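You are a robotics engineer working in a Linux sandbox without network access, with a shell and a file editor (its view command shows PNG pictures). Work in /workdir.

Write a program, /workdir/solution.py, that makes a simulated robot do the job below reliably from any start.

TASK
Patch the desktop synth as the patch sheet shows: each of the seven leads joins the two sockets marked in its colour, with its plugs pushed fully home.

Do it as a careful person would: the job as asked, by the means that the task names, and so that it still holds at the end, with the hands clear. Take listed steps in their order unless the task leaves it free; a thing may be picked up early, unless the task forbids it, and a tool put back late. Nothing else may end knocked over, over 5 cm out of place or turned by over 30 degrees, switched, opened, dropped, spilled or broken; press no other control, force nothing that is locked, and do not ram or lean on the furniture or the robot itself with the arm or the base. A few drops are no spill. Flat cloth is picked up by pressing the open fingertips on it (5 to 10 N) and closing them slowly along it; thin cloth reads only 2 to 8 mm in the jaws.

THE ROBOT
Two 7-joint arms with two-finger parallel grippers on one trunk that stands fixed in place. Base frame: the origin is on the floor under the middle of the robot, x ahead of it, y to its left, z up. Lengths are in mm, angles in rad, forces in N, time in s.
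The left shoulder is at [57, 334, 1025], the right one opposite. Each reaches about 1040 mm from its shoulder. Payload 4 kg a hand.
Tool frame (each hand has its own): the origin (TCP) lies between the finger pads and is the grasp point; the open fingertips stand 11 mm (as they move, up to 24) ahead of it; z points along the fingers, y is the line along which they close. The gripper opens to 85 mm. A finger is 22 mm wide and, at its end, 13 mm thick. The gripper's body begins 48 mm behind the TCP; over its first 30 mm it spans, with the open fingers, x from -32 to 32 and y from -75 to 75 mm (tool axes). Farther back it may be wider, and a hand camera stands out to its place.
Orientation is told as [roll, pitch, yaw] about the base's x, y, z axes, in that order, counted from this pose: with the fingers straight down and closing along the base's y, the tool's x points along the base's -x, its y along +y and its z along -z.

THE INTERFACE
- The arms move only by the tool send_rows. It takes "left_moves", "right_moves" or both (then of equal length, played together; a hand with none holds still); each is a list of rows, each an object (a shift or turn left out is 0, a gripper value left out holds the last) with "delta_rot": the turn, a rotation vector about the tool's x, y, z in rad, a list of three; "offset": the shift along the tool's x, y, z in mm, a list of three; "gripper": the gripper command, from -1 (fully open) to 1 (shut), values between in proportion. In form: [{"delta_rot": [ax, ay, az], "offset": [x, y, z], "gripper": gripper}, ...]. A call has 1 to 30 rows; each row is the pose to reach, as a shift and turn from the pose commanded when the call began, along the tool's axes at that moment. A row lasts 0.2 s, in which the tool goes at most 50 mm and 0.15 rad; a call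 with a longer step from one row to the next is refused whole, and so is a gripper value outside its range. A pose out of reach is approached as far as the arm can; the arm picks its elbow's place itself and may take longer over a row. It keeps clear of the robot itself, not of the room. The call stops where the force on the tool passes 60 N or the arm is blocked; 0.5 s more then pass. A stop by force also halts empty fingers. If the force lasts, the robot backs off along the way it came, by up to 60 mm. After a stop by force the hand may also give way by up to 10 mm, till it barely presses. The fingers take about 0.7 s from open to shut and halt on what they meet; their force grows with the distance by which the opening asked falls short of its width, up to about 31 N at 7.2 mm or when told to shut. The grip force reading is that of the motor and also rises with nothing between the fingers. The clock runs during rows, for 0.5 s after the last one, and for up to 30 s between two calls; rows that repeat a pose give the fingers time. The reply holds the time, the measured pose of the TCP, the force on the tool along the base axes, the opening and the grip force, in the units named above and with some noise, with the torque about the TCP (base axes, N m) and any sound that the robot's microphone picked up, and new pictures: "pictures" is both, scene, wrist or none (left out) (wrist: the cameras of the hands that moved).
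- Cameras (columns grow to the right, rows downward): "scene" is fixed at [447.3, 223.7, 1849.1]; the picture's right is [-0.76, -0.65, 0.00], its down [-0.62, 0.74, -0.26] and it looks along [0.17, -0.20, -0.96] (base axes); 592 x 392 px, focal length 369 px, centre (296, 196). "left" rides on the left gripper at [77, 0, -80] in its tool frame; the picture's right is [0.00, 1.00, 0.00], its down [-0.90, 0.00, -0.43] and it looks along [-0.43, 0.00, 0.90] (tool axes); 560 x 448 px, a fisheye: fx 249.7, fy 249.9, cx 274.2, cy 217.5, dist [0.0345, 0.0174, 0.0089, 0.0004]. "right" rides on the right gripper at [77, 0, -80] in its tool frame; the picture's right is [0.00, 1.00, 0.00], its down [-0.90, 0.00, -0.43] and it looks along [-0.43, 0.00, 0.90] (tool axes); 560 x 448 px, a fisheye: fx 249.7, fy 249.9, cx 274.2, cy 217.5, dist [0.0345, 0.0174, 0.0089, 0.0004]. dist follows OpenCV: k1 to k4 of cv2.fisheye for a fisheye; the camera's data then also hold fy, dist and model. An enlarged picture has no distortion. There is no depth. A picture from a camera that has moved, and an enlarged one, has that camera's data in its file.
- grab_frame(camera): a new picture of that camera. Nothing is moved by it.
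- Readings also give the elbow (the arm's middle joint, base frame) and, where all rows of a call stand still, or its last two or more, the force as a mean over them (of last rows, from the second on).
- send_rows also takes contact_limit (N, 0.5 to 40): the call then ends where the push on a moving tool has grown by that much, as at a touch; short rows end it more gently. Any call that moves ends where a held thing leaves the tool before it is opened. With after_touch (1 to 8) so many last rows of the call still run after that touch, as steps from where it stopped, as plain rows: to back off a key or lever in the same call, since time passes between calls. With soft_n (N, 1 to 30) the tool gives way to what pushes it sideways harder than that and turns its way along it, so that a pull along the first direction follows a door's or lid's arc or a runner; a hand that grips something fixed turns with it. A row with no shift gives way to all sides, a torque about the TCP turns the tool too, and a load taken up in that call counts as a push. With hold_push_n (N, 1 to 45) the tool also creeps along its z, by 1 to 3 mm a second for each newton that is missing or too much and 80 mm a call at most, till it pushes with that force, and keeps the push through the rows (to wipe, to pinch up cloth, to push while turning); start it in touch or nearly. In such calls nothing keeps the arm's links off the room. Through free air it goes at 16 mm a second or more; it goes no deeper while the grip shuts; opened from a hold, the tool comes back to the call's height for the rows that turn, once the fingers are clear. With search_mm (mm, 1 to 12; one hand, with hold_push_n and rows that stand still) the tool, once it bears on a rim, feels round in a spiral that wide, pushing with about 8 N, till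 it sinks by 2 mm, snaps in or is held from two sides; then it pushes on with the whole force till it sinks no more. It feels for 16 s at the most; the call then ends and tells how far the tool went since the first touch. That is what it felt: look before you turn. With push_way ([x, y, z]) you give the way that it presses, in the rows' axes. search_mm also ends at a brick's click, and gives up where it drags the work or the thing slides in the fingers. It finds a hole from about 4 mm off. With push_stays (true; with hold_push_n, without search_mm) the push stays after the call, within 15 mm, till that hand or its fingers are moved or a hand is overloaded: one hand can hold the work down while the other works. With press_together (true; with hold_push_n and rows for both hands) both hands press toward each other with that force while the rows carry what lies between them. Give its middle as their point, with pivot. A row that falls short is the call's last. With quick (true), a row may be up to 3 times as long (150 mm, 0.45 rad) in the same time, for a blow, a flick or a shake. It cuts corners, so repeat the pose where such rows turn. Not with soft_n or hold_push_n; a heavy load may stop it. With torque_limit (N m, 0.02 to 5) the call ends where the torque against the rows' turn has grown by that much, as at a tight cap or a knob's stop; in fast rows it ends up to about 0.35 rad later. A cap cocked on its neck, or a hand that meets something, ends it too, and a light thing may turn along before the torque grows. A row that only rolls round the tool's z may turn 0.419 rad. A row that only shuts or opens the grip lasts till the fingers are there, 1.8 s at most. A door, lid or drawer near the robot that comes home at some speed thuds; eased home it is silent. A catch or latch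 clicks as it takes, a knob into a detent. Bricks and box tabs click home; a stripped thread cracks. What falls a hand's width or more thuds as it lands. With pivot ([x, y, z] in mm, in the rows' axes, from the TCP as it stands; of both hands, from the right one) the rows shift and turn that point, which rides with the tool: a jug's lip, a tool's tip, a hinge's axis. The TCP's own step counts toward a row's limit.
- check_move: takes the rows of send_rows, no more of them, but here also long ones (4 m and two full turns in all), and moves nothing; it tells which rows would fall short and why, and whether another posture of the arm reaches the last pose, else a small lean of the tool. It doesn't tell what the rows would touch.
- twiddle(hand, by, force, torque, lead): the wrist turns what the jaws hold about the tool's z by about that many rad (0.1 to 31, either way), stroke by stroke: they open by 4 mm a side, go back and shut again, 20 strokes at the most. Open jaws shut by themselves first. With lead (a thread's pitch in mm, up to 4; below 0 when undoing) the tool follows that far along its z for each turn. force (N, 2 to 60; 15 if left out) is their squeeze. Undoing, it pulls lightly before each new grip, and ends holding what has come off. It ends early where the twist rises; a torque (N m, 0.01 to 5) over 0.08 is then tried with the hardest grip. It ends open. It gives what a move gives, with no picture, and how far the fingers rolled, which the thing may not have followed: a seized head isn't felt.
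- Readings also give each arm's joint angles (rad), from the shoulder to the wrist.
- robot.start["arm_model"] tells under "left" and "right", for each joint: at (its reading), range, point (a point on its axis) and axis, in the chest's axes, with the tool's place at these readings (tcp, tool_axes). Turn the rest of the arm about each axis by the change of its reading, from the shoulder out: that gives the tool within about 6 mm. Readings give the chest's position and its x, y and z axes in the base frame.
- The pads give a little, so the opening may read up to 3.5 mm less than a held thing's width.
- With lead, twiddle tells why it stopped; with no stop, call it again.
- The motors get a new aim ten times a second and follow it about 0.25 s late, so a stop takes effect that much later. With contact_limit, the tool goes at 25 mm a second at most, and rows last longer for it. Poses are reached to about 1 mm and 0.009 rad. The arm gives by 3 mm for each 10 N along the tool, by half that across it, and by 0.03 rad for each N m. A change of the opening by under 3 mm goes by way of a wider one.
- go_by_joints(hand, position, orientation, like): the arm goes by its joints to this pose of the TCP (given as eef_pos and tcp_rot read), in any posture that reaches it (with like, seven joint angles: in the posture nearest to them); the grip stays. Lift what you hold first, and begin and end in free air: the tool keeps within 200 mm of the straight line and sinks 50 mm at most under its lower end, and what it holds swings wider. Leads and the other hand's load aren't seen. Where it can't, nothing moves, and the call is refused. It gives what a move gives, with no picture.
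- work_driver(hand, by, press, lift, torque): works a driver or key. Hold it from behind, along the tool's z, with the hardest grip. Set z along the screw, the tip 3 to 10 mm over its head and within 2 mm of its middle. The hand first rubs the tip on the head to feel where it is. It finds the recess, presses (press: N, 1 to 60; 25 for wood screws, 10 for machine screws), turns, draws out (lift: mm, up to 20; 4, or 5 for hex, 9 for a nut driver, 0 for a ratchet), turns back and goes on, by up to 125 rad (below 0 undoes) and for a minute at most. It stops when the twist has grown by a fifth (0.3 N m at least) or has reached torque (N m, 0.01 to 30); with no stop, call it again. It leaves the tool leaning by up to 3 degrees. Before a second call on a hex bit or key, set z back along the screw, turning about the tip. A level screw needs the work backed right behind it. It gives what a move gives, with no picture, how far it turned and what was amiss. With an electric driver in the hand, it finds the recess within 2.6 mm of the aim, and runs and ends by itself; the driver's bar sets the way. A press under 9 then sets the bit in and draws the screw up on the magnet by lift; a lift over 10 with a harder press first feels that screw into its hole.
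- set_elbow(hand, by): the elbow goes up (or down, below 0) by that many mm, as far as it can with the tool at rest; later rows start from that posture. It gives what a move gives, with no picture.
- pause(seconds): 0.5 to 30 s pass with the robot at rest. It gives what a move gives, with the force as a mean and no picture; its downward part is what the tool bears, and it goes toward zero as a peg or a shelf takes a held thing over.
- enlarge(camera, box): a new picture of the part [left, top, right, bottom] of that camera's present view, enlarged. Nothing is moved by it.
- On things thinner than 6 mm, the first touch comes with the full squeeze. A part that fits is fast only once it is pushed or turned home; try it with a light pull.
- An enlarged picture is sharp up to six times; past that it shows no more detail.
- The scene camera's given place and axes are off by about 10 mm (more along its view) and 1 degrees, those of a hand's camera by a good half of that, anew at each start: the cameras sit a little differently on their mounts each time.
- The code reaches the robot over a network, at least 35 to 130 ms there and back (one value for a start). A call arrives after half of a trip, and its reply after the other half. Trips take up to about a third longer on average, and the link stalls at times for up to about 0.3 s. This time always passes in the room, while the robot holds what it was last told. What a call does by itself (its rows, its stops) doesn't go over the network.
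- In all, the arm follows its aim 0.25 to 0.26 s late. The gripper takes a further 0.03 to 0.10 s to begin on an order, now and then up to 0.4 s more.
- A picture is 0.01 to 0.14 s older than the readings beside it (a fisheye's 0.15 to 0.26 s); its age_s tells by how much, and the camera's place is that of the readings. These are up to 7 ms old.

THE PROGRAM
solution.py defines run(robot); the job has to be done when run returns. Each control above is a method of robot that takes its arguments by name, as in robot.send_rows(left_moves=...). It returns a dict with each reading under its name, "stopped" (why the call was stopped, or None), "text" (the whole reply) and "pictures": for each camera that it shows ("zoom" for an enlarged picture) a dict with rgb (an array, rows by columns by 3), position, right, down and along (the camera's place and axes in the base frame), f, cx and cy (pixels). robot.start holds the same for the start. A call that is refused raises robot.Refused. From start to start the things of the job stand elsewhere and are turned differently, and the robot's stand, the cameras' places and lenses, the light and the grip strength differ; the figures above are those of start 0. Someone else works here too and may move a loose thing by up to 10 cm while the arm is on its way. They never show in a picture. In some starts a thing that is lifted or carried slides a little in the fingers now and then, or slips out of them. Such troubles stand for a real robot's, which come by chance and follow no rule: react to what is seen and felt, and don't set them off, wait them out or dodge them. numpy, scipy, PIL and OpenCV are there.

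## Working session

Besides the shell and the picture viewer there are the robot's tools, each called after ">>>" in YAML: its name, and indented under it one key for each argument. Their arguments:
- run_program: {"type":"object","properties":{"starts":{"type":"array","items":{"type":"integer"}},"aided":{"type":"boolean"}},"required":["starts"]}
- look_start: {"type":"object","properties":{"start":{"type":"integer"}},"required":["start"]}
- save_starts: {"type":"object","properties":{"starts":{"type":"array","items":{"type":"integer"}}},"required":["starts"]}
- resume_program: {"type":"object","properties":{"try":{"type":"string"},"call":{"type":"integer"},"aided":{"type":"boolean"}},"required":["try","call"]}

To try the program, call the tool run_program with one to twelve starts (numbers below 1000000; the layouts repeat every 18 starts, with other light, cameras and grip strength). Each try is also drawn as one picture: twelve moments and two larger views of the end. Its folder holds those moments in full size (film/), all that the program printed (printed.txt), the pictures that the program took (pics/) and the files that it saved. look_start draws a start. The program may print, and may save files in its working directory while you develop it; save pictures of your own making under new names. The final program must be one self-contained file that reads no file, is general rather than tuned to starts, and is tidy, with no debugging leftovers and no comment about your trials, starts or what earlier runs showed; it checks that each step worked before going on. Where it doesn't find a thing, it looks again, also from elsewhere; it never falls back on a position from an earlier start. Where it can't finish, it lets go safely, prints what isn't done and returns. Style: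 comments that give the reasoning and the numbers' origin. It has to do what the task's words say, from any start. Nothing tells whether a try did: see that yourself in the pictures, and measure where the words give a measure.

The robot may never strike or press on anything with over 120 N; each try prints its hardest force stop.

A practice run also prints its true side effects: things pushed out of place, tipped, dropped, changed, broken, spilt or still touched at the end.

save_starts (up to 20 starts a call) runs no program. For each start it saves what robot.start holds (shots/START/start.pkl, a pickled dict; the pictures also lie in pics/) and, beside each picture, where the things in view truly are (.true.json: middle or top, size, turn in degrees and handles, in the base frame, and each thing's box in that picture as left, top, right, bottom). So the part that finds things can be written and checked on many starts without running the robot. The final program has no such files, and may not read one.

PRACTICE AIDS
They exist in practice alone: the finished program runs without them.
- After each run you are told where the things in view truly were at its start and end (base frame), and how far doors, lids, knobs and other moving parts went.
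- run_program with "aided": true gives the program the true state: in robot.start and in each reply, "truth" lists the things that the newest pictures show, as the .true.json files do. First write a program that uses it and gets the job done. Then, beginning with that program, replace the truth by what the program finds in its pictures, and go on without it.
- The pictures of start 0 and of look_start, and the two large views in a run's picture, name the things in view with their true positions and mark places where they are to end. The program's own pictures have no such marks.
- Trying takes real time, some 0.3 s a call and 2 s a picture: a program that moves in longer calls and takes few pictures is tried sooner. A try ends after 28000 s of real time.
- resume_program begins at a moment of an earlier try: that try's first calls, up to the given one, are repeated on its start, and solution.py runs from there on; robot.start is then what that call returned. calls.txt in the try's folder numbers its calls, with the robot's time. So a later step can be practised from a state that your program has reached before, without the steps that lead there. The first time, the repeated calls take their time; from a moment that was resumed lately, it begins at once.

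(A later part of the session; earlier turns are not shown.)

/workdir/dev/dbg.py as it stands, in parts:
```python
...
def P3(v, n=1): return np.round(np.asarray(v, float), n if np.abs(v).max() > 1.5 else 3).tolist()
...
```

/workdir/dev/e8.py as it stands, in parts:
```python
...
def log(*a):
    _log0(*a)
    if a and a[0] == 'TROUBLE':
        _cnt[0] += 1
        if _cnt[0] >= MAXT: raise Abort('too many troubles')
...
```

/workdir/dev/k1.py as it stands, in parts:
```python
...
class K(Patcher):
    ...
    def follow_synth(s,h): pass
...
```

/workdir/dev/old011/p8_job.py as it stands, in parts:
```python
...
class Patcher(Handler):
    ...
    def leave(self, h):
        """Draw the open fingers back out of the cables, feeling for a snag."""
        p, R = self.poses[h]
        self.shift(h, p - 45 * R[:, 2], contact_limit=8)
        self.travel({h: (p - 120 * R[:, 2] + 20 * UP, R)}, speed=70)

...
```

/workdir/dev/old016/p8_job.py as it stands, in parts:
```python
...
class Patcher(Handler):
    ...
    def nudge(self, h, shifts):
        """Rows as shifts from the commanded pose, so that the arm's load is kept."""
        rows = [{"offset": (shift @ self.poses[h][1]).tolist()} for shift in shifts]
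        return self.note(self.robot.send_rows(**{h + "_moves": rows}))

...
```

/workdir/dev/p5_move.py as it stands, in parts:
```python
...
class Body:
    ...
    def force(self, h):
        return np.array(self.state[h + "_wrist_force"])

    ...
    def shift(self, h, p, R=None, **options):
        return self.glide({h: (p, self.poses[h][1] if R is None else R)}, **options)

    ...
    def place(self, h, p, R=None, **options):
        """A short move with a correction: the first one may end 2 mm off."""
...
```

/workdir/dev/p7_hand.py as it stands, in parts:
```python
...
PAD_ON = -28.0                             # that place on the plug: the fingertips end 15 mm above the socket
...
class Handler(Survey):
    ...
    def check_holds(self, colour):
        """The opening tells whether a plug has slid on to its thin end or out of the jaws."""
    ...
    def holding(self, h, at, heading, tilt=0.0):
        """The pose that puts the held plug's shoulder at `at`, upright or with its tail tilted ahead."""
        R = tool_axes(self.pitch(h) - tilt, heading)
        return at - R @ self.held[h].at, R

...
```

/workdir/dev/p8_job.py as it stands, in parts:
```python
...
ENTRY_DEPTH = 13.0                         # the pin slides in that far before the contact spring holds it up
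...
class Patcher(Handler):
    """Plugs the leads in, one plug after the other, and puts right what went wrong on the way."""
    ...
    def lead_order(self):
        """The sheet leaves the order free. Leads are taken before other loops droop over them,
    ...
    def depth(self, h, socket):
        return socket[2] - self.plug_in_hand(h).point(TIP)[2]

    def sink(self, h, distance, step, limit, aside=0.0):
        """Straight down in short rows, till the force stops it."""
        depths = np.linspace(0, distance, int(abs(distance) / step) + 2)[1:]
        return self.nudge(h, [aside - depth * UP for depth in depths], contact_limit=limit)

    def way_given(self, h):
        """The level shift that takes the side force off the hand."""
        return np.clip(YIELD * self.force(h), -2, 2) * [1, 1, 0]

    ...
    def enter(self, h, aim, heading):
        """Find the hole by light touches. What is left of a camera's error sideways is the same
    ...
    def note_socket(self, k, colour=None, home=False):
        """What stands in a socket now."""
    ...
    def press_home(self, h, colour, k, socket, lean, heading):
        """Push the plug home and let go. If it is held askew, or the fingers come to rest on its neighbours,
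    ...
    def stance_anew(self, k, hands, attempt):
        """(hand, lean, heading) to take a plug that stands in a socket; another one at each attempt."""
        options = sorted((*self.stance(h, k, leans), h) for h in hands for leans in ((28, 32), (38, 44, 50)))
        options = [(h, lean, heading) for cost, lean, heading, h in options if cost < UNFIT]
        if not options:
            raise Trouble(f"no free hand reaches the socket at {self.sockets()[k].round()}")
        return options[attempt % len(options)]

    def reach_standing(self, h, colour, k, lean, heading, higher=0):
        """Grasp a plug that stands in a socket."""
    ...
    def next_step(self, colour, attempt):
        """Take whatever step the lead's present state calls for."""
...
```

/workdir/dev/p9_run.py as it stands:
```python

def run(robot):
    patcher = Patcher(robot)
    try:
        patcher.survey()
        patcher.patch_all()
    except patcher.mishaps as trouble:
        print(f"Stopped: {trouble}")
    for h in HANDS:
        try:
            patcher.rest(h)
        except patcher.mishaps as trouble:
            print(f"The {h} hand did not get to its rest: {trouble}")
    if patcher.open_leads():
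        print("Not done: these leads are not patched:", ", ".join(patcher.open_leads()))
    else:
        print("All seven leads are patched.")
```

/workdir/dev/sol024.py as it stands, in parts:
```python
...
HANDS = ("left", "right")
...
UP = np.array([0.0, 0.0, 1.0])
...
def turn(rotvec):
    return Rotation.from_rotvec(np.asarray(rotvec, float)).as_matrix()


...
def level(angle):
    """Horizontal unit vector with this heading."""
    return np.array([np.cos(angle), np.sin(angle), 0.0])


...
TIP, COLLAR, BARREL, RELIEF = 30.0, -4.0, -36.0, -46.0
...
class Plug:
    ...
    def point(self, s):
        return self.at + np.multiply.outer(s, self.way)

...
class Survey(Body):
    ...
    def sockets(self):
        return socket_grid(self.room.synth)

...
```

View /workdir/v/a.png

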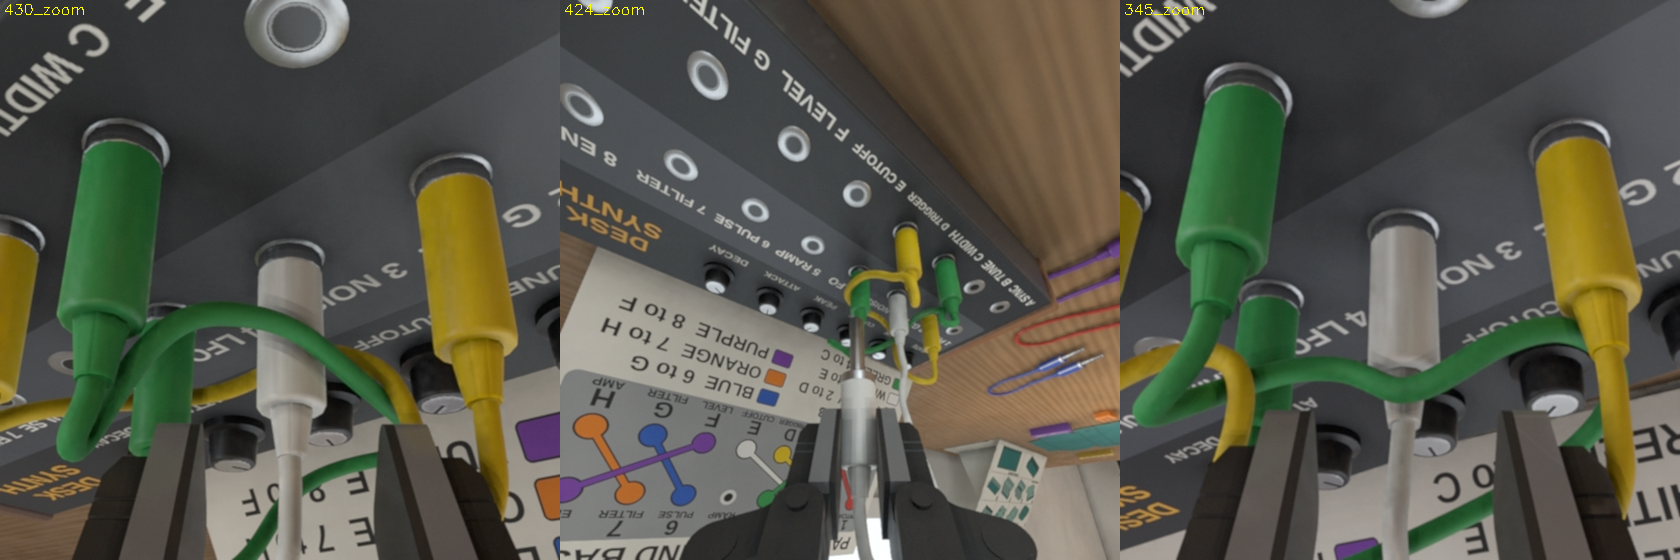

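```bash
cd /workdir; cat dev/e8.py; cat dev/b.sh; cat > dev/e15.py <<'E'
# experiment (dev only): stepwise pull, capture range and pivot per miss for several touch strengths
VARIANTS = ((7, 2.5), (4, 2.5), (2.5, 1.2), (1.5, 0.8))
def _true(b, colour, h):
    T = [t for t in b.robot.truth if t['name'] == colour + ' synth plug']
    return min(T, key=lambda t: np.linalg.norm(np.array(t['centre']) - b.poses[h][0]))
def _pull_step(self, h, up):
    step = self.way_given(h) + up * UP
    wiggles = [2.5 * level(k * np.pi / 3) for k in range(6) if abs(self.force(h)[2]) > 16]
    self.nudge(h, [step + wiggle for wiggle in wiggles] + [step, step])
def _exp(b):
    colour = [c for c in b.lead_order() if c not in ('orange', 'purple')][0]
    seed = int(abs(b.robot.start['left_eef_pos'][0]) * 10)
    if b.room.synth[1] < -60: b.patch[colour] = [7, 13]
    b.colour, b.tried = colour, []
    for attempt in range(14):
        b.check_holds(colour)
        if b.seated: break
        try: b.next_step(colour, attempt // 4)
        except b.mishaps as t: log('TROUBLE', t)
    (k,) = b.seated; (h,) = [x for x in HANDS if x not in b.held]
    for c in range(4):
        limit, step = VARIANTS[(c + seed) % 4]
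        _, lean, heading = b.stance_anew(k, [h], c)
        b.reach_standing(h, colour, k, lean, heading)
        socket, hole, pops = b.sockets()[k], None, b.heard['pop']
        log('PULL', h, k, lean, round(heading), 'grip', b.state[h + '_grasp_force'], P3(b.force(h)))
        for i in range(25):
            _pull_step(b, h, 0 if b.force(h)[2] < -24 else 3)
            log('  pull', round(b.depth(h, socket), 1), P3(b.force(h)), b.heard['pop'] - pops, _true(b, colour, h)['centre'])
            if b.depth(h, socket) > 3: hole = b.poses[h][0] + b.way_given(h)
            if b.depth(h, socket) < -3: break
        else:
            log('JAM'); return
        b.note_socket(k); R = b.poses[h][1]
        hole[2] = b.poses[h][0][2] + b.depth(h, socket) + 5
        A = turn(np.radians(heading) * UP)
        for off in ((2.2, 0), (-2.2, 0), (0, 2.8), (3.2, 0), (-3.2, 0), (0, -2), (4, 0), (-4, 0)):
            spot = hole + A @ [*off, 0]
            b.place(h, spot, R); rel = (b.poses[h][0] - hole) @ A; out = []
            for again in (False, True, True):
                before = b.depth(h, socket)
                b.sink(h, ENTRY_DEPTH - 3 - before, *((2.5, 7) if again and before > -2 else (step, limit)), again * b.way_given(h))
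                out.append(round(b.depth(h, socket), 1))
                if not before + 1 < b.depth(h, socket) < 7: break
                if not again: rel = (b.poses[h][0] - hole) @ A
            log('CAPTURE', limit, P3(rel[:2]), out, _true(b, colour, h).get('tilt'))
            b.shift(h, np.r_[b.poses[h][0][:2], hole[2]], speed=40)
        p, R6 = b.holding(h, socket + A @ [0, 0, TIP + 5] + A @ [14, 0, 0], heading, tilt=6)
        b.place(h, p, R6); tilts = [_true(b, colour, h).get('tilt')]; depths = []
        for i in range(4):
            b.sink(h, 12, step, limit); depths.append(round(b.depth(h, socket), 1))
            b.shift(h, p, speed=40); tilts.append(_true(b, colour, h).get('tilt'))
        log('PIVOT', limit, tilts, depths, 'grip', b.state[h + '_grasp_force'])
        plug = b.held[h]; spin = turn([0, np.radians(tilts[-1] - 6), 0]); mid = plug.point(PAD_ON)
        b.held[h] = Plug(mid + spin @ (plug.at - mid), spin @ plug.way, 1.0)
        if not b.enter(h, socket, heading): log('NO ENTRY'); return
        b.press_home(h, colour, k, socket, lean, heading)
        if k not in b.seated: log('NOT SEATED'); return
        b.leave(h); b.follow_synth(h)
Patcher.patch_all = _exp
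E
dev/b.sh p7_hand.py p8_job.py p9_run.py dbg.py e15.py e8.py; python -c "import solution"
```

```text
class Abort(Exception): pass
_log0 = log; _cnt = [0]
def log(*a):
    _log0(*a)
    if a and a[0] == 'TROUBLE':
        _cnt[0] += 1
        if _cnt[0] >= MAXT: raise Abort('too many troubles')
MAXT = 22
_run = run; _survey = Patcher.survey; _b = []
def _s(b):
    _b.append(b); _survey(b)
    log('synth', b.room.synth.round(3).tolist(), round(b.misfit, 2), 'wall', b.room.walls[0], b.patch)
    log('mounts', [(m.error.round(2).tolist(), m.cast.round(3).tolist()) for m in b.mounts.values()])
    log('lying', {c: len(p) for c, p in b.lying.items()})
Patcher.survey = _s
def run(robot):
    global print
    spy = Spy(robot); t0 = _tm.time(); say = print
    print = lambda *a, **k: say(*a, **k) if k else _log0('PRINT', *a) if ' lead: ' not in a[0] else 0
    try: _run(spy)
    except Exception: log(_tb.format_exc())
    b = _b[0]
    log('END', b.proud, b.open_leads(), 'REAL', round(_tm.time() - t0), 'sim', b.state['time'])
    spy.enlarge(camera='scene', box=[150, 60, 450, 300])
    _pk.dump(spy.calls, open('calls.pkl', 'wb'))
    say('open', b.open_leads(), 'troubles', _cnt[0], 'sim', b.state['time'])
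#!/bin/bash
cd /workdir/dev; cat p1_base.py p2_arm.py p3_view.py p4_plug.py p4b_sheet.py p5_move.py p6_survey.py "$@" > ../solution.py; python -m py_compile ../solution.py
```

```bash
cd /workdir && md5sum solution.py dev/sol024.py && cat dev/e15.py && wc -l dev/p*.py
```

```text
869f7e060ca34b294ee92a1d824da323  solution.py
3df23f19f2f6fce4b48084bf70e7f849  dev/sol024.py
# experiment (dev only): stepwise pull, capture range and pivot per miss for several touch strengths
VARIANTS = ((7, 2.5), (4, 2.5), (2.5, 1.2), (1.5, 0.8))
def _true(b, colour, h):
    T = [t for t in b.robot.truth if t['name'] == colour + ' synth plug']
    return min(T, key=lambda t: np.linalg.norm(np.array(t['centre']) - b.poses[h][0]))
def _pull_step(self, h, up):
    step = self.way_given(h) + up * UP
    wiggles = [2.5 * level(k * np.pi / 3) for k in range(6) if abs(self.force(h)[2]) > 16]
    self.nudge(h, [step + wiggle for wiggle in wiggles] + [step, step])
def _exp(b):
    colour = [c for c in b.lead_order() if c not in ('orange', 'purple')][0]
    seed = int(abs(b.robot.start['left_eef_pos'][0]) * 10)
    if b.room.synth[1] < -60: b.patch[colour] = [7, 13]
    b.colour, b.tried = colour, []
    for attempt in range(14):
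        b.check_holds(colour)
        if b.seated: break
        try: b.next_step(colour, attempt // 4)
        except b.mishaps as t: log('TROUBLE', t)
    (k,) = b.seated; (h,) = [x for x in HANDS if x not in b.held]
    for c in range(4):
        limit, step = VARIANTS[(c + seed) % 4]
        _, lean, heading = b.stance_anew(k, [h], c)
        b.reach_standing(h, colour, k, lean, heading)
        socket, hole, pops = b.sockets()[k], None, b.heard['pop']
        log('PULL', h, k, lean, round(heading), 'grip', b.state[h + '_grasp_force'], P3(b.force(h)))
        for i in range(25):
            _pull_step(b, h, 0 if b.force(h)[2] < -24 else 3)
            log('  pull', round(b.depth(h, socket), 1), P3(b.force(h)), b.heard['pop'] - pops, _true(b, colour, h)['centre'])
            if b.depth(h, socket) > 3: hole = b.poses[h][0] + b.way_given(h)
            if b.depth(h, socket) < -3: break
        else:
            log('JAM'); return
        b.note_socket(k); R = b.poses[h][1]
        hole[2] = b.poses[h][0][2] + b.depth(h, socket) + 5
        A = turn(np.radians(heading) * UP)
        for off in ((2.2, 0), (-2.2, 0), (0, 2.8), (3.2, 0), (-3.2, 0), (0, -2), (4, 0), (-4, 0)):
            spot = hole + A @ [*off, 0]
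            b.place(h, spot, R); rel = (b.poses[h][0] - hole) @ A; out = []
            for again in (False, True, True):
                before = b.depth(h, socket)
                b.sink(h, ENTRY_DEPTH - 3 - before, *((2.5, 7) if again and before > -2 else (step, limit)), again * b.way_given(h))
                out.append(round(b.depth(h, socket), 1))
                if not before + 1 < b.depth(h, socket) < 7: break
                if not again: rel = (b.poses[h][0] - hole) @ A
            log('CAPTURE', limit, P3(rel[:2]), out, _true(b, colour, h).get('tilt'))
            b.shift(h, np.r_[b.poses[h][0][:2], hole[2]], speed=40)
        p, R6 = b.holding(h, socket + A @ [0, 0, TIP + 5] + A @ [14, 0, 0], heading, tilt=6)
        b.place(h, p, R6); tilts = [_true(b, colour, h).get('tilt')]; depths = []
        for i in range(4):
            b.sink(h, 12, step, limit); depths.append(round(b.depth(h, socket), 1))
            b.shift(h, p, speed=40); tilts.append(_true(b, colour, h).get('tilt'))
        log('PIVOT', limit, tilts, depths, 'grip', b.state[h + '_grasp_force'])
        plug = b.held[h]; spin = turn([0, np.radians(tilts[-1] - 6), 0]); mid = plug.point(PAD_ON)
        b.held[h] = Plug(mid + spin @ (plug.at - mid), spin @ plug.way, 1.0)
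        if not b.enter(h, socket, heading): log('NO ENTRY'); return
        b.press_home(h, colour, k, socket, lean, heading)
        if k not in b.seated: log('NOT SEATED'); return
        b.leave(h); b.follow_synth(h)
Patcher.patch_all = _exp
    13 dev/p0_head.py
    68 dev/p1_base.py
   140 dev/p2_arm.py
   160 dev/p3_view.py
   233 dev/p4_plug.py
    61 dev/p4b_sheet.py
   263 dev/p5_move.py
   204 dev/p6_survey.py
   473 dev/p7_hand.py
   325 dev/p7_job.py
   325 dev/p7_old.py
   461 dev/p8_job.py
    17 dev/p9_run.py
     9 dev/pc.py
     5 dev/pl.py
  2757 total
```

```bash
cd /workdir && cat dev/p8_job.py
```

```text
# --------------------------------------------------------------------------- plugging in

ENTRY_DEPTH = 13.0                         # the pin slides in that far before the contact spring holds it up
HOME = 2.5                                 # mm over the socket up to which a picture counts a plug as home
PLAY = 24.0                                # an opening that frees a barrel but fits between its neighbours
# Places (ahead, aside) at which the pin is tried. The funnel takes a pin that is 2.5 mm off,
# and what is least sure is the pin's distance from the camera.
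TOUCHES = ((0, 0), (-3.5, 0), (3.5, 0), (0, -3), (0, 3), (-7, 0), (7, 0),
           (-3.5, -3), (-3.5, 3), (3.5, -3), (3.5, 3), (-10, 0))
# Pushes as (mm by which the grasp is raised, N that end them). The contact spring gives at 13 N;
# more is needed where the hand has to bend cables aside. A weak grip slides from 20 N on.
PUSHES = ((0, 25), (7, 28), (8, 34))
YIELD = np.array([0.5, 0.5, 0.85])         # mm that the arm gives for each newton, sideways and upward
# Balls (x, y, z, radius; tool frame) on the closed hand that come nearest to the panel:
# knuckles, finger joints, outer links and camera.
UNDERSIDE = np.array([[12, 14, -25, 8], [12, -14, -25, 8], [6, 33, -26, 10], [6, -33, -26, 10],
                      [6, 44, -45, 10], [6, -44, -45, 10], [77, 0, -88, 24]], float)
TAIL_HEIGHT = 8 - RELIEF                   # a plugged plug, with its cable bent over its tail


class Patcher(Handler):
    """Plugs the leads in, one plug after the other, and puts right what went wrong on the way."""

    def __init__(self, robot):
        super().__init__(robot)
        self.proud = set()                 # sockets whose plug is in, but not known to be home
        self.snapped = set()               # sockets whose plug has been heard to snap in
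        self.asides = {h: [0.0] for h in HANDS}    # how far beside its aim each hand has found the holes

    # ---- planning

    def sockets_of(self, colour):
        """Each hand serves the socket on its side, unless the other one is left with the last plug."""
        sockets = sorted(self.patch[colour], key=lambda k: -self.sockets()[k][1])
        if any(k in self.seated and list(self.held) == [h] for h, k in zip(HANDS, sockets)):
            sockets.reverse()
        return dict(zip(HANDS, sockets))

    def in_the_way(self, k, others, lean, heading):
        """By how many mm the plugs in the other sockets would hold a hand up at socket k."""
        sockets = self.sockets()
        balls = sockets[k] - PAD_ON * UP + (UNDERSIDE[:, :3] - PAD_AT) @ tool_axes(lean, heading).T
        tails, radii = sockets[list(others)] + TAIL_HEIGHT * UP, UNDERSIDE[:, 3]
        apart = np.maximum(np.linalg.norm((balls - tails[:, None])[..., :2], axis=-1) - radii, 0)
        return np.sum(np.maximum(tails[:, 2:] - balls[:, 2] + radii, 0) * np.exp(-(apart / 8) ** 2))

    def stance(self, h, k, leans):
        """(cost, lean, heading) of the best way for a hand to hold a plug in a socket."""
        socket, options = self.sockets()[k], []
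        for lean, inward in itertools.product(leans, (5, 10, 15, 22, 30, 40)):
            heading = self.heading(h, socket, inward)
            R = tool_axes(lean, heading)
            p = socket - PAD_ON * UP - R @ PAD_AT
            cost = max(self.posture(h, p + shift, R, other=(), stay=0)[0] for shift in (
                12 * R[:, 2], [8, -SIDE[h] * 5, CARRY_HEIGHT], -100 * R[:, 2]))      # in, above and drawn back
            cost += 0.03 * self.in_the_way(k, set(self.seated) - {k}, lean, heading)
            options.append((cost + 0.04 * lean + ((-SIDE[h] * heading - 40) / 28) ** 2, lean, heading))
        return min(options)

    def plan_socket(self, h, k):
        """(lean, heading) for a socket. Steep fingers clear the plugs in front best, but with less than
        38 degrees the gripper's body touches a dangling plug's cable; far sockets need more lean."""
        cost, lean, heading = self.stance(h, k, [self.pitch(h)] if self.well_held(h) else (38, 41, 44, 47, 50))
        if cost < UNFIT:
            return lean, heading
        if not self.well_held(h):
            raise Trouble(f"the {h} hand cannot reach the socket at {self.sockets()[k].round()}")
        self.held[h].score = 0.0           # not with the plug held at this angle
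        return self.plan_socket(h, k)

    def lead_order(self):
        """The sheet leaves the order free. Leads are taken before other loops droop over them,
        and as few plugs as may be stand in the hands' way."""
        places, costs = self.sockets(), {}
        plans = {k: self.plan_socket(h, k) for colour in COLOURS for h, k in self.sockets_of(colour).items()}
        for early, late in itertools.permutations(COLOURS, 2):
            lying = [plug.at for plug in self.lying.get(late, [])]
            gap = min([np.linalg.norm(at - places[j]) for at in lying for j in self.patch[early]], default=np.inf)
            in_front = any(abs(self.room.to_synth(at)[1]) < SYNTH_BOX[2] for at in lying)
            hindered = sum(self.in_the_way(k, self.patch[early], *plans[k]) for k in self.patch[late])
            costs[early, late] = 5.0 * in_front + 3 * np.clip((220 - gap) / 80, 0, 1) + 0.1 * hindered
        return min(itertools.permutations(COLOURS),
                   key=lambda order: sum(costs[pair] for pair in itertools.combinations(order, 2)))

    # ---- looking

    def measure_in_hand(self, h, colour, view):
        """The plug may have slid between the pads; its pitch is left as it was seen from two sides.
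        Returns the share of its edges that fit. Those of its collar are only 4 mm apart and easily
        mistaken for each other, so the fit starts from several places."""
        p, R = view.tool_pose()
        old = self.held[h].moved(R, p)
        frame = np.array([old.way, np.cross(R[:, 1], old.way), R[:, 1]])       # along it, nearer, aside

        def matches(slides):
            return pattern_scores(view, colour, old.point(MIDDLE) + slides @ frame, np.tile(old.way, (len(slides), 1)))

        def fit_from(start):
            return fit_plug(view, old.moved(np.eye(3), start @ frame),
                            lambda at, way: np.r_[(frame @ (at - old.at) - start) / [4, 3, 1], (way - old.way) / 0.005],
                            lambda points: behind_fingers(view.at, (p, R), points))

        slides = np.array(list(itertools.product(np.arange(-14, 14.1), np.arange(-9, 9.1, 1.5), [0])))
        by_colour = slides[np.argmax(matches(slides) - np.sum((slides / [40, 20, 1]) ** 2, 1))]
        fits = [fit_from(start) for start in np.array([by_colour] + [[along, -3, 0] for along in (-3, 0, 3, 6)])]
        slides = np.array([frame @ (fit.at - old.at) for fit in fits])
        rare = abs(slides[:, 0]) + np.maximum(slides[:, 1], 0)     # closing pads nudge a plug away, if at all
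        best = np.argmax([fit.score for fit in fits] + 0.3 * matches(slides) - 0.02 * rare)
        log('  in hand', h, P3(self.held[h].at), round(self.pitch(h)), '->', [(P3(s), round(float(k.score), 2)) for s, k in zip(slides, fits)], best, truth(self, colour))
        if fits[best].score > 0.5:
            # Only its size tells its distance, and that overstates a slide: touches bear out 0.6 of it.
            sight = unit(fits[best].point(MIDDLE) - view.at)
            at = fits[best].at + (0.5 - 0.4 * slides[best, 1]) * sight / (sight @ frame[1])
            self.held[h].at = (at - p) @ R
        return fits[best].score

    def socket_offset(self, view, socket):
        """Where this picture has the nearby rings, against the survey; None if neither they nor
        the plugs around them are where they should be."""
        sockets = self.sockets()
        near = [k for k in range(16) if np.linalg.norm(sockets[k] - socket) < 95]
        free = [k for k in near if k not in self.seated]
        rings = ring_pixels(view, sockets[free])
        offsets = [view.on_level(uv, socket[2]) - sockets[free[i]] for i, uv in rings.items()]
        plugs = [pattern_scores(view, self.seated[k], sockets[[k]] - MIDDLE * UP, -UP[None])[0]
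                 for k in near if k in self.seated]
        log('  rings', [P3(o[:2]) for o in offsets], P3(plugs + [0], 2))
        if offsets:
            return np.median(offsets, axis=0)
        return np.zeros(3) if max(plugs, default=0) > 0.7 else None

    def see_standing(self, view, colour, socket, expected=0.0):
        """How far a plug's shoulder stands over this socket, and the share of its edges that fit;
        (None, 0) if no plug is seen upright there."""
        tries = np.array(list(itertools.product((-1, 0, 1), (-1, 0, 1), np.arange(-4, 28, 0.5))))
        scores = pattern_scores(view, colour, socket + tries - MIDDLE * UP, np.tile(-UP, (len(tries), 1)))
        fits = [fit_plug(view, Plug(socket + start, -UP),
                         lambda at, way: np.r_[(at - socket)[:2] / 0.4, way[:2] / 0.005],
                         lambda points: points[..., 2] < socket[2] + 1)
                for start in (expected * UP, tries[scores > scores.max() - 0.02].mean(0))]
        log('  standing', colour, round(float(scores.max()), 2), P3(tries[scores > scores.max() - 0.02].mean(0)), [(P3(f.at - socket), round(float(f.score), 2)) for f in fits], truth(self, colour))
        fit = fits[int(fits[1].score > fits[0].score + 0.08)]
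        return (fit.at[2] - socket[2], fit.score) if fit.score > 0.5 and scores.max() > 0.25 else (None, 0)

    # ---- one plug

    def depth(self, h, socket):
        return socket[2] - self.plug_in_hand(h).point(TIP)[2]

    def sink(self, h, distance, step, limit, aside=0.0):
        """Straight down in short rows, till the force stops it."""
        depths = np.linspace(0, distance, int(abs(distance) / step) + 2)[1:]
        return self.nudge(h, [aside - depth * UP for depth in depths], contact_limit=limit)

    def way_given(self, h):
        """The level shift that takes the side force off the hand."""
        return np.clip(YIELD * self.force(h), -2, 2) * [1, 1, 0]

    def touch(self, h, aim):
        """Let the pin down lightly, and tell whether it has gone in. The funnel draws it over the hole
        but may stop it there, so the hand gives way to that pull and goes on for as long as it gains."""
        for again in (False, True, True):
            before = self.depth(h, aim)
            self.sink(h, ENTRY_DEPTH - before, 2.5, 7, again * self.way_given(h))
            log('   sunk', P3(self.plug_in_hand(h).at - aim), P3(self.force(h)))
            if not before + 1 < self.depth(h, aim) < 7:
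                break
        return self.depth(h, aim) > 7 and self.has_barrel(h)

    def enter(self, h, aim, heading):
        """Find the hole by light touches. What is left of a camera's error sideways is the same
        at every socket, so the holes that were found before set the aim right."""
        p, R = self.holding(h, aim + (TIP + 5) * UP, heading)
        p += np.median(self.asides[h]) * R[:, 1]
        if self.shift(h, p, R, contact_limit=8)["stopped"]:
            p[2] = self.poses[h][0][2] + 5
        for ahead, aside in TOUCHES:
            spot = p + turn(np.radians(heading) * UP) @ [ahead, aside, 0]
            if not self.has_barrel(h) or self.depth(h, aim) < -20:
                break
            if np.linalg.norm((self.poses[h][0] - spot)[:2]) > 0.8:
                self.place(h, spot, R)
            entered = self.touch(h, aim)
            log('  entered', ahead, aside, P3(self.plug_in_hand(h).at - aim), P3(self.force(h)), round(np.median(self.asides[h]), 1))
            if entered:
                self.asides[h].append((self.plug_in_hand(h).at + self.way_given(h) - aim) @ R[:, 1])
                return True
            self.shift(h, spot, speed=40)
        return False

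    def push_step(self, h, down):
        """A side load of a few newtons jams the pin, and the arm drifts as it is loaded, so each step gives way
        to the side force. Cables that lean on the hand falsify that force; so a plug that takes more than its
        spring accounts for is wiggled too. Returns how far the hand got."""
        step, height = self.way_given(h) - down * UP, self.poses[h][0][2]
        wiggles = [2.5 * level(k * np.pi / 3) for k in range(6) if self.force(h)[2] > 16]
        self.nudge(h, [step + wiggle for wiggle in wiggles] + [step, step])
        log('   step', P3(self.poses[h][0]), P3(self.force(h)), truth(self, self.colour) if hasattr(self, 'colour') else '')
        return height - self.poses[h][0][2]

    def push(self, h, socket, limit):
        """Push till the plug snaps in, and on till it stands; returns how far over the socket it was felt to end."""
        snaps, start = self.heard["snap"], self.poses[h][0]
        for _ in range(18):
            at_limit = self.force(h)[2] > limit
            self.push_step(h, 0 if at_limit else 4)
            if self.heard["snap"] > snaps or at_limit or self.state["stopped"] or self.depth(h, socket) > TIP + 6:
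                break
            if np.linalg.norm((self.poses[h][0] - start)[:2]) > 10:    # a pin that is in keeps the hand nearer
                return TIP
        for _ in range(3 * (self.heard["snap"] > snaps)):      # the snap comes up to 2 mm before the end
            if self.push_step(h, 3) < 0.4 or self.force(h)[2] > limit + 7:
                break
        return max(TIP - self.depth(h, socket), 0)

    def unload(self, h, most=60):
        self.nudge(h, [YIELD * np.clip(self.force(h), -most, most) * share for share in (0.5, 1, 1)])

    def note_socket(self, k, colour=None, home=False):
        """What stands in a socket now."""
        self.proud.discard(k)
        if colour is None:
            self.seated.pop(k, None)
            self.snapped.discard(k)
        else:
            self.seated[k] = colour
            (self.snapped if home else self.proud).add(k)

    def grasp_standing(self, h, k, shoulder, R, higher=0):
        plug = Plug(shoulder, -UP)
        self.place(h, plug.point(PAD_ON - higher) - R @ PAD_AT, R, contact_limit=12)
        try:
            self.close_on(h, plug)
        except Trouble:
            if self.opening(h) < EMPTY:
                self.note_socket(k)
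            self.grip(h, PLAY)
            raise

    def press_home(self, h, colour, k, socket, lean, heading):
        """Push the plug home and let go. If it is held askew, or the fingers come to rest on its neighbours,
        they take it anew, higher up, as it stands in the socket. A plug snaps only once."""
        snaps, height = self.heard["snap"], 0
        for attempt, (higher, limit) in enumerate(PUSHES):
            if attempt:
                self.grasp_standing(h, k, socket + height * UP, tool_axes(lean, heading), higher)
            felt = self.push(h, socket, limit)
            log('  pushed', h, colour, round(felt, 1), P3(self.force(h)), 'snap', self.heard["snap"] > snaps, 'pitch', round(self.pitch(h)), 'heading', round(heading))
            if felt > TIP - ENTRY_DEPTH + 2 and k not in self.seated:      # the pin is not in after all
                return self.unload(h)
            self.unload(h, 6)              # no more: a cable under the hand would lift it, and the plug with it
            self.let_go(h, PLAY)
            if self.force(h)[2] > 3:
                self.unload(h)
            self.note_socket(k, colour, self.heard["snap"] > snaps or k in self.snapped and felt < HOME)
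            if k not in self.proud:
                return
            seen, _ = self.see_standing(self.look(h, Plug(socket, -UP).box(14)), colour, socket, felt)
            height = np.clip(felt if seen is None else seen, felt - 2, max(felt, TIP - ENTRY_DEPTH - 2))

    def lift_out(self, h, colour, k, heading):
        """Straight up: the spring lets go at 15 N, and the synth's weight holds it down."""
        socket, pops = self.sockets()[k], self.heard["pop"]
        if self.depth(h, socket) > -3:
            self.sink(h, -self.depth(h, socket) - 30, 3.0, 40)
        self.heard["pop"] = pops           # only pops that were not meant are counted
        if self.depth(h, socket) > -3:
            self.note_socket(k, colour)
            self.let_go(h, PLAY)
            raise Trouble(f"the {colour} plug does not come out of its socket")
        self.note_socket(k)
        self.thread({h: self.holding(h, socket + CARRY_HEIGHT * UP, heading)})

    def insert(self, h, colour, k, lean, heading):
        socket = self.sockets()[k]
        view = self.look(h, np.vstack([self.plug_in_hand(h).box(12), corners(socket, 40, 70, 0)]))
        offset = self.socket_offset(view, socket)
        if (offset is None or np.linalg.norm(offset) > 3.5) and self.follow_synth(h):
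            raise Trouble("the synth has moved")
        aim = socket if offset is None else socket + offset
        if self.measure_in_hand(h, colour, view) < 0.65 and self.held[h].score < 1:
            self.held[h].score = 0.0       # the touches that missed may have turned it
        if not self.well_held(h):
            raise Trouble(f"the {colour} plug has slid in the {h} jaws")
        entered = self.enter(h, aim, heading)
        if entered:
            self.press_home(h, colour, k, aim, lean, heading)
        if k not in self.seated:           # a hold gets a second chance if the pin has only missed
            self.held[h].score = 0.0 if entered else self.held[h].score - 0.5
            self.lift_out(h, colour, k, heading)
            self.follow_synth(h)
            raise Trouble(f"the {colour} plug did not go into its socket")
        self.leave(h)

    def stance_anew(self, k, hands, attempt):
        """(hand, lean, heading) to take a plug that stands in a socket; another one at each attempt."""
        options = sorted((*self.stance(h, k, leans), h) for h in hands for leans in ((28, 32), (38, 44, 50)))
        options = [(h, lean, heading) for cost, lean, heading, h in options if cost < UNFIT]
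        if not options:
            raise Trouble(f"no free hand reaches the socket at {self.sockets()[k].round()}")
        return options[attempt % len(options)]

    def reach_standing(self, h, colour, k, lean, heading, higher=0):
        """Grasp a plug that stands in a socket."""
        socket, R = self.sockets()[k], tool_axes(lean, heading)
        p = socket + (higher - PAD_ON) * UP - R @ PAD_AT
        if OTHER[h] not in self.held:
            self.rest(OTHER[h])
        if self.among_cables(h):
            self.leave(h)
        self.grip(h, PLAY + 4)
        self.jump(h, p - 150 * R[:, 2] + 20 * UP, R)
        self.thread({h: (p - 45 * R[:, 2], R)})
        height = self.see_standing(self.look(h, Plug(socket, -UP).box(16)), colour, socket)[0] or 0.0
        self.grasp_standing(h, k, socket + np.clip(height, 0, TIP - ENTRY_DEPTH) * UP, R, higher)

    def press_again(self, colour, k, attempt):
        """If that does not bring the plug home, something is under it: it is drawn, to be set in anew."""
        h, lean, heading = self.stance_anew(k, HANDS, attempt)
        self.reach_standing(h, colour, k, lean, heading, PUSHES[1][0])
        self.press_home(h, colour, k, self.sockets()[k], lean, heading)
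        if k in self.proud:
            self.reach_standing(h, colour, k, lean, heading)
            self.lift_out(h, colour, k, heading)

    # ---- one lead

    def beside(self, h, socket, heading):
        """Where a hand waits with its plug while the other one works at `socket`: the hands need
        115 mm between them, and the cable reaches that far."""
        return self.holding(h, socket + [-15, SIDE[h] * 118, CARRY_HEIGHT], heading)

    def plug_in(self, colour, hands, sockets, plans):
        """Plug the next plug in; with two to go, the hand that waits is the one nearer the robot's middle."""
        spots = {h: self.sockets()[k] for h, k in sockets.items()}
        h = hands[0] if len(hands) == 1 else HANDS[int(spots["left"][1] + spots["right"][1] > 0)]
        goals = {h: self.holding(h, spots[h] + CARRY_HEIGHT * UP, plans[h][1])}
        if len(hands) == 1:
            self.rest(OTHER[h])
        else:
            goals[OTHER[h]] = self.beside(OTHER[h], spots[h], plans[OTHER[h]][1])
            if not all(map(self.over_synth, HANDS)):
                self.carry(0.8 * np.mean([p[1] for p, _ in goals.values()]))
        self.swivel_for(h, goals[h], self.holding(h, spots[h], plans[h][1]))
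        self.thread(goals)
        if not all(map(self.has_barrel, hands)):
            raise Trouble(f"a {colour} plug has slipped in the jaws")
        self.insert(h, colour, sockets[h], *plans[h])

    def unplug(self, colour, k, plans, attempt):
        """The lead's other plug was lost or is badly held; this one is drawn to get at it again."""
        for other in list(self.held):
            try:
                if not self.has_barrel(other):
                    raise Trouble("the jaws hold only its cable")
                self.thread({other: self.beside(other, self.sockets()[k], plans[other][1])})
            except Trouble as trouble:     # too little of the lead is free to make way with it
                print(f"The {other} hand lets the {colour} lead go: {trouble}")
                self.let_go(other, 40)
                self.leave(other)
        h, lean, heading = self.stance_anew(k, [h for h in HANDS if h not in self.held], attempt)
        self.reach_standing(h, colour, k, lean, heading)
        self.lift_out(h, colour, k, heading)

    def next_step(self, colour, attempt):
        """Take whatever step the lead's present state calls for."""
        for h in HANDS:
            if h not in self.held and self.among_cables(h):
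                self.leave(h)
        if not self.held:
            self.check_synth()
        sockets = self.sockets_of(colour)
        to_go = [h for h in HANDS if sockets[h] not in self.seated]
        plans = {h: self.plan_socket(h, sockets[h]) for h in to_go}
        unready = [h for h in to_go if not self.well_held(h)]
        if not to_go:
            self.press_again(colour, min(self.proud & set(sockets.values())), attempt)
        elif not unready:
            self.plug_in(colour, to_go, sockets, plans)
        elif len(to_go) == 1:
            self.unplug(colour, sockets[OTHER[to_go[0]]], plans, attempt)
        elif not self.held:
            self.pick(colour)
        elif len(self.held) == 1:
            self.take_dangling(colour, {h: plans[h][0] for h in HANDS}, attempt)
        else:
            self.release_to_dangle(unready)

    def is_patched(self, colour):
        return sum(there == colour and k not in self.proud for k, there in self.seated.items()) == 2

    def patch_lead(self, colour):
        """Go on till both plugs are home, or leave the lead for a later round."""
        log('LEAD', colour, self.sockets_of(colour), 't', self.state['time'])
        self.tried, troubles = [], 0
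        self.colour = colour  # log
        for _ in range(40):
            self.check_holds(colour)
            if self.is_patched(colour) or troubles > 8:
                break
            try:
                self.next_step(colour, troubles)
            except self.mishaps as trouble:
                troubles += 1
                print(f"{colour} lead: {trouble}")
                log('TROUBLE', colour, str(trouble)[:110], 't', self.state['time'])
                self.wait(SHUT_TIME)
        self.put_down(colour)

    # ---- the whole patch

    def inspect(self):
        """Look at the plugs from up to four sides, and note those that stand proud or are gone. Unless a plug
        has been heard to pop, it takes one plain picture or two doubtful ones to outweigh its snap."""
        doubts, proud, gone = set(self.seated), [], []
        needed = 1 if self.heard["pop"] else 2
        self.check_synth()
        for h, aside, inward in (("left", 70, (0, 15)), ("right", -70, (0, 15)),
                                 ("left", -50, (35, 25)), ("right", 50, (35, 25))):
            if not doubts:
                break
            self.rest(OTHER[h])
            self.open_wide(h)
            if self.view_from(h, self.room.synth[:3] + [0, aside, 20], 290, (20, 28), inward):
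                view = self.look(h, corners(self.room.synth[:3] + 25 * UP, 40, 165, 25))
                seen = {k: self.see_standing(view, colour, self.sockets()[k]) for k, colour in self.seated.items()}
                heights = [height for height, _ in seen.values() if height is not None]
                usual = np.clip(np.median(heights + [0]), -2, 4)       # a picture may have them all 3 mm too high
                log('  usual', round(usual, 1), {k: (round(v[0] - usual, 1), round(v[1], 2)) for k, v in seen.items() if k in doubts and v[0] is not None and v[0] - usual > 1.5})
                for k in sorted(doubts):
                    height, share = seen[k]
                    if height is None:
                        gone += [k] * len(ring_pixels(view, self.sockets()[[k]]))
                    elif height - usual < HOME:
                        doubts.discard(k)
                    elif share > 0.85 and height - usual > 2 * HOME:
                        doubts.discard(k)
                        self.proud.add(k)
                    else:
                        proud.append(k)
        log('INSPECT doubts', doubts, 'proud', proud, self.proud, 'gone', gone, self.heard)
        for k in doubts:
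            if proud.count(k) >= needed:
                self.proud.add(k)
            elif gone.count(k) >= needed:
                self.note_socket(k)

    def open_leads(self):
        return [colour for colour in COLOURS if not self.is_patched(colour)]

    def patch_all(self):
        order = self.lead_order()
        log('ORDER', order)
        for _ in range(3):
            for colour in order:
                if not self.is_patched(colour):
                    self.patch_lead(colour)
            self.inspect()
            if not self.open_leads():
                break
```

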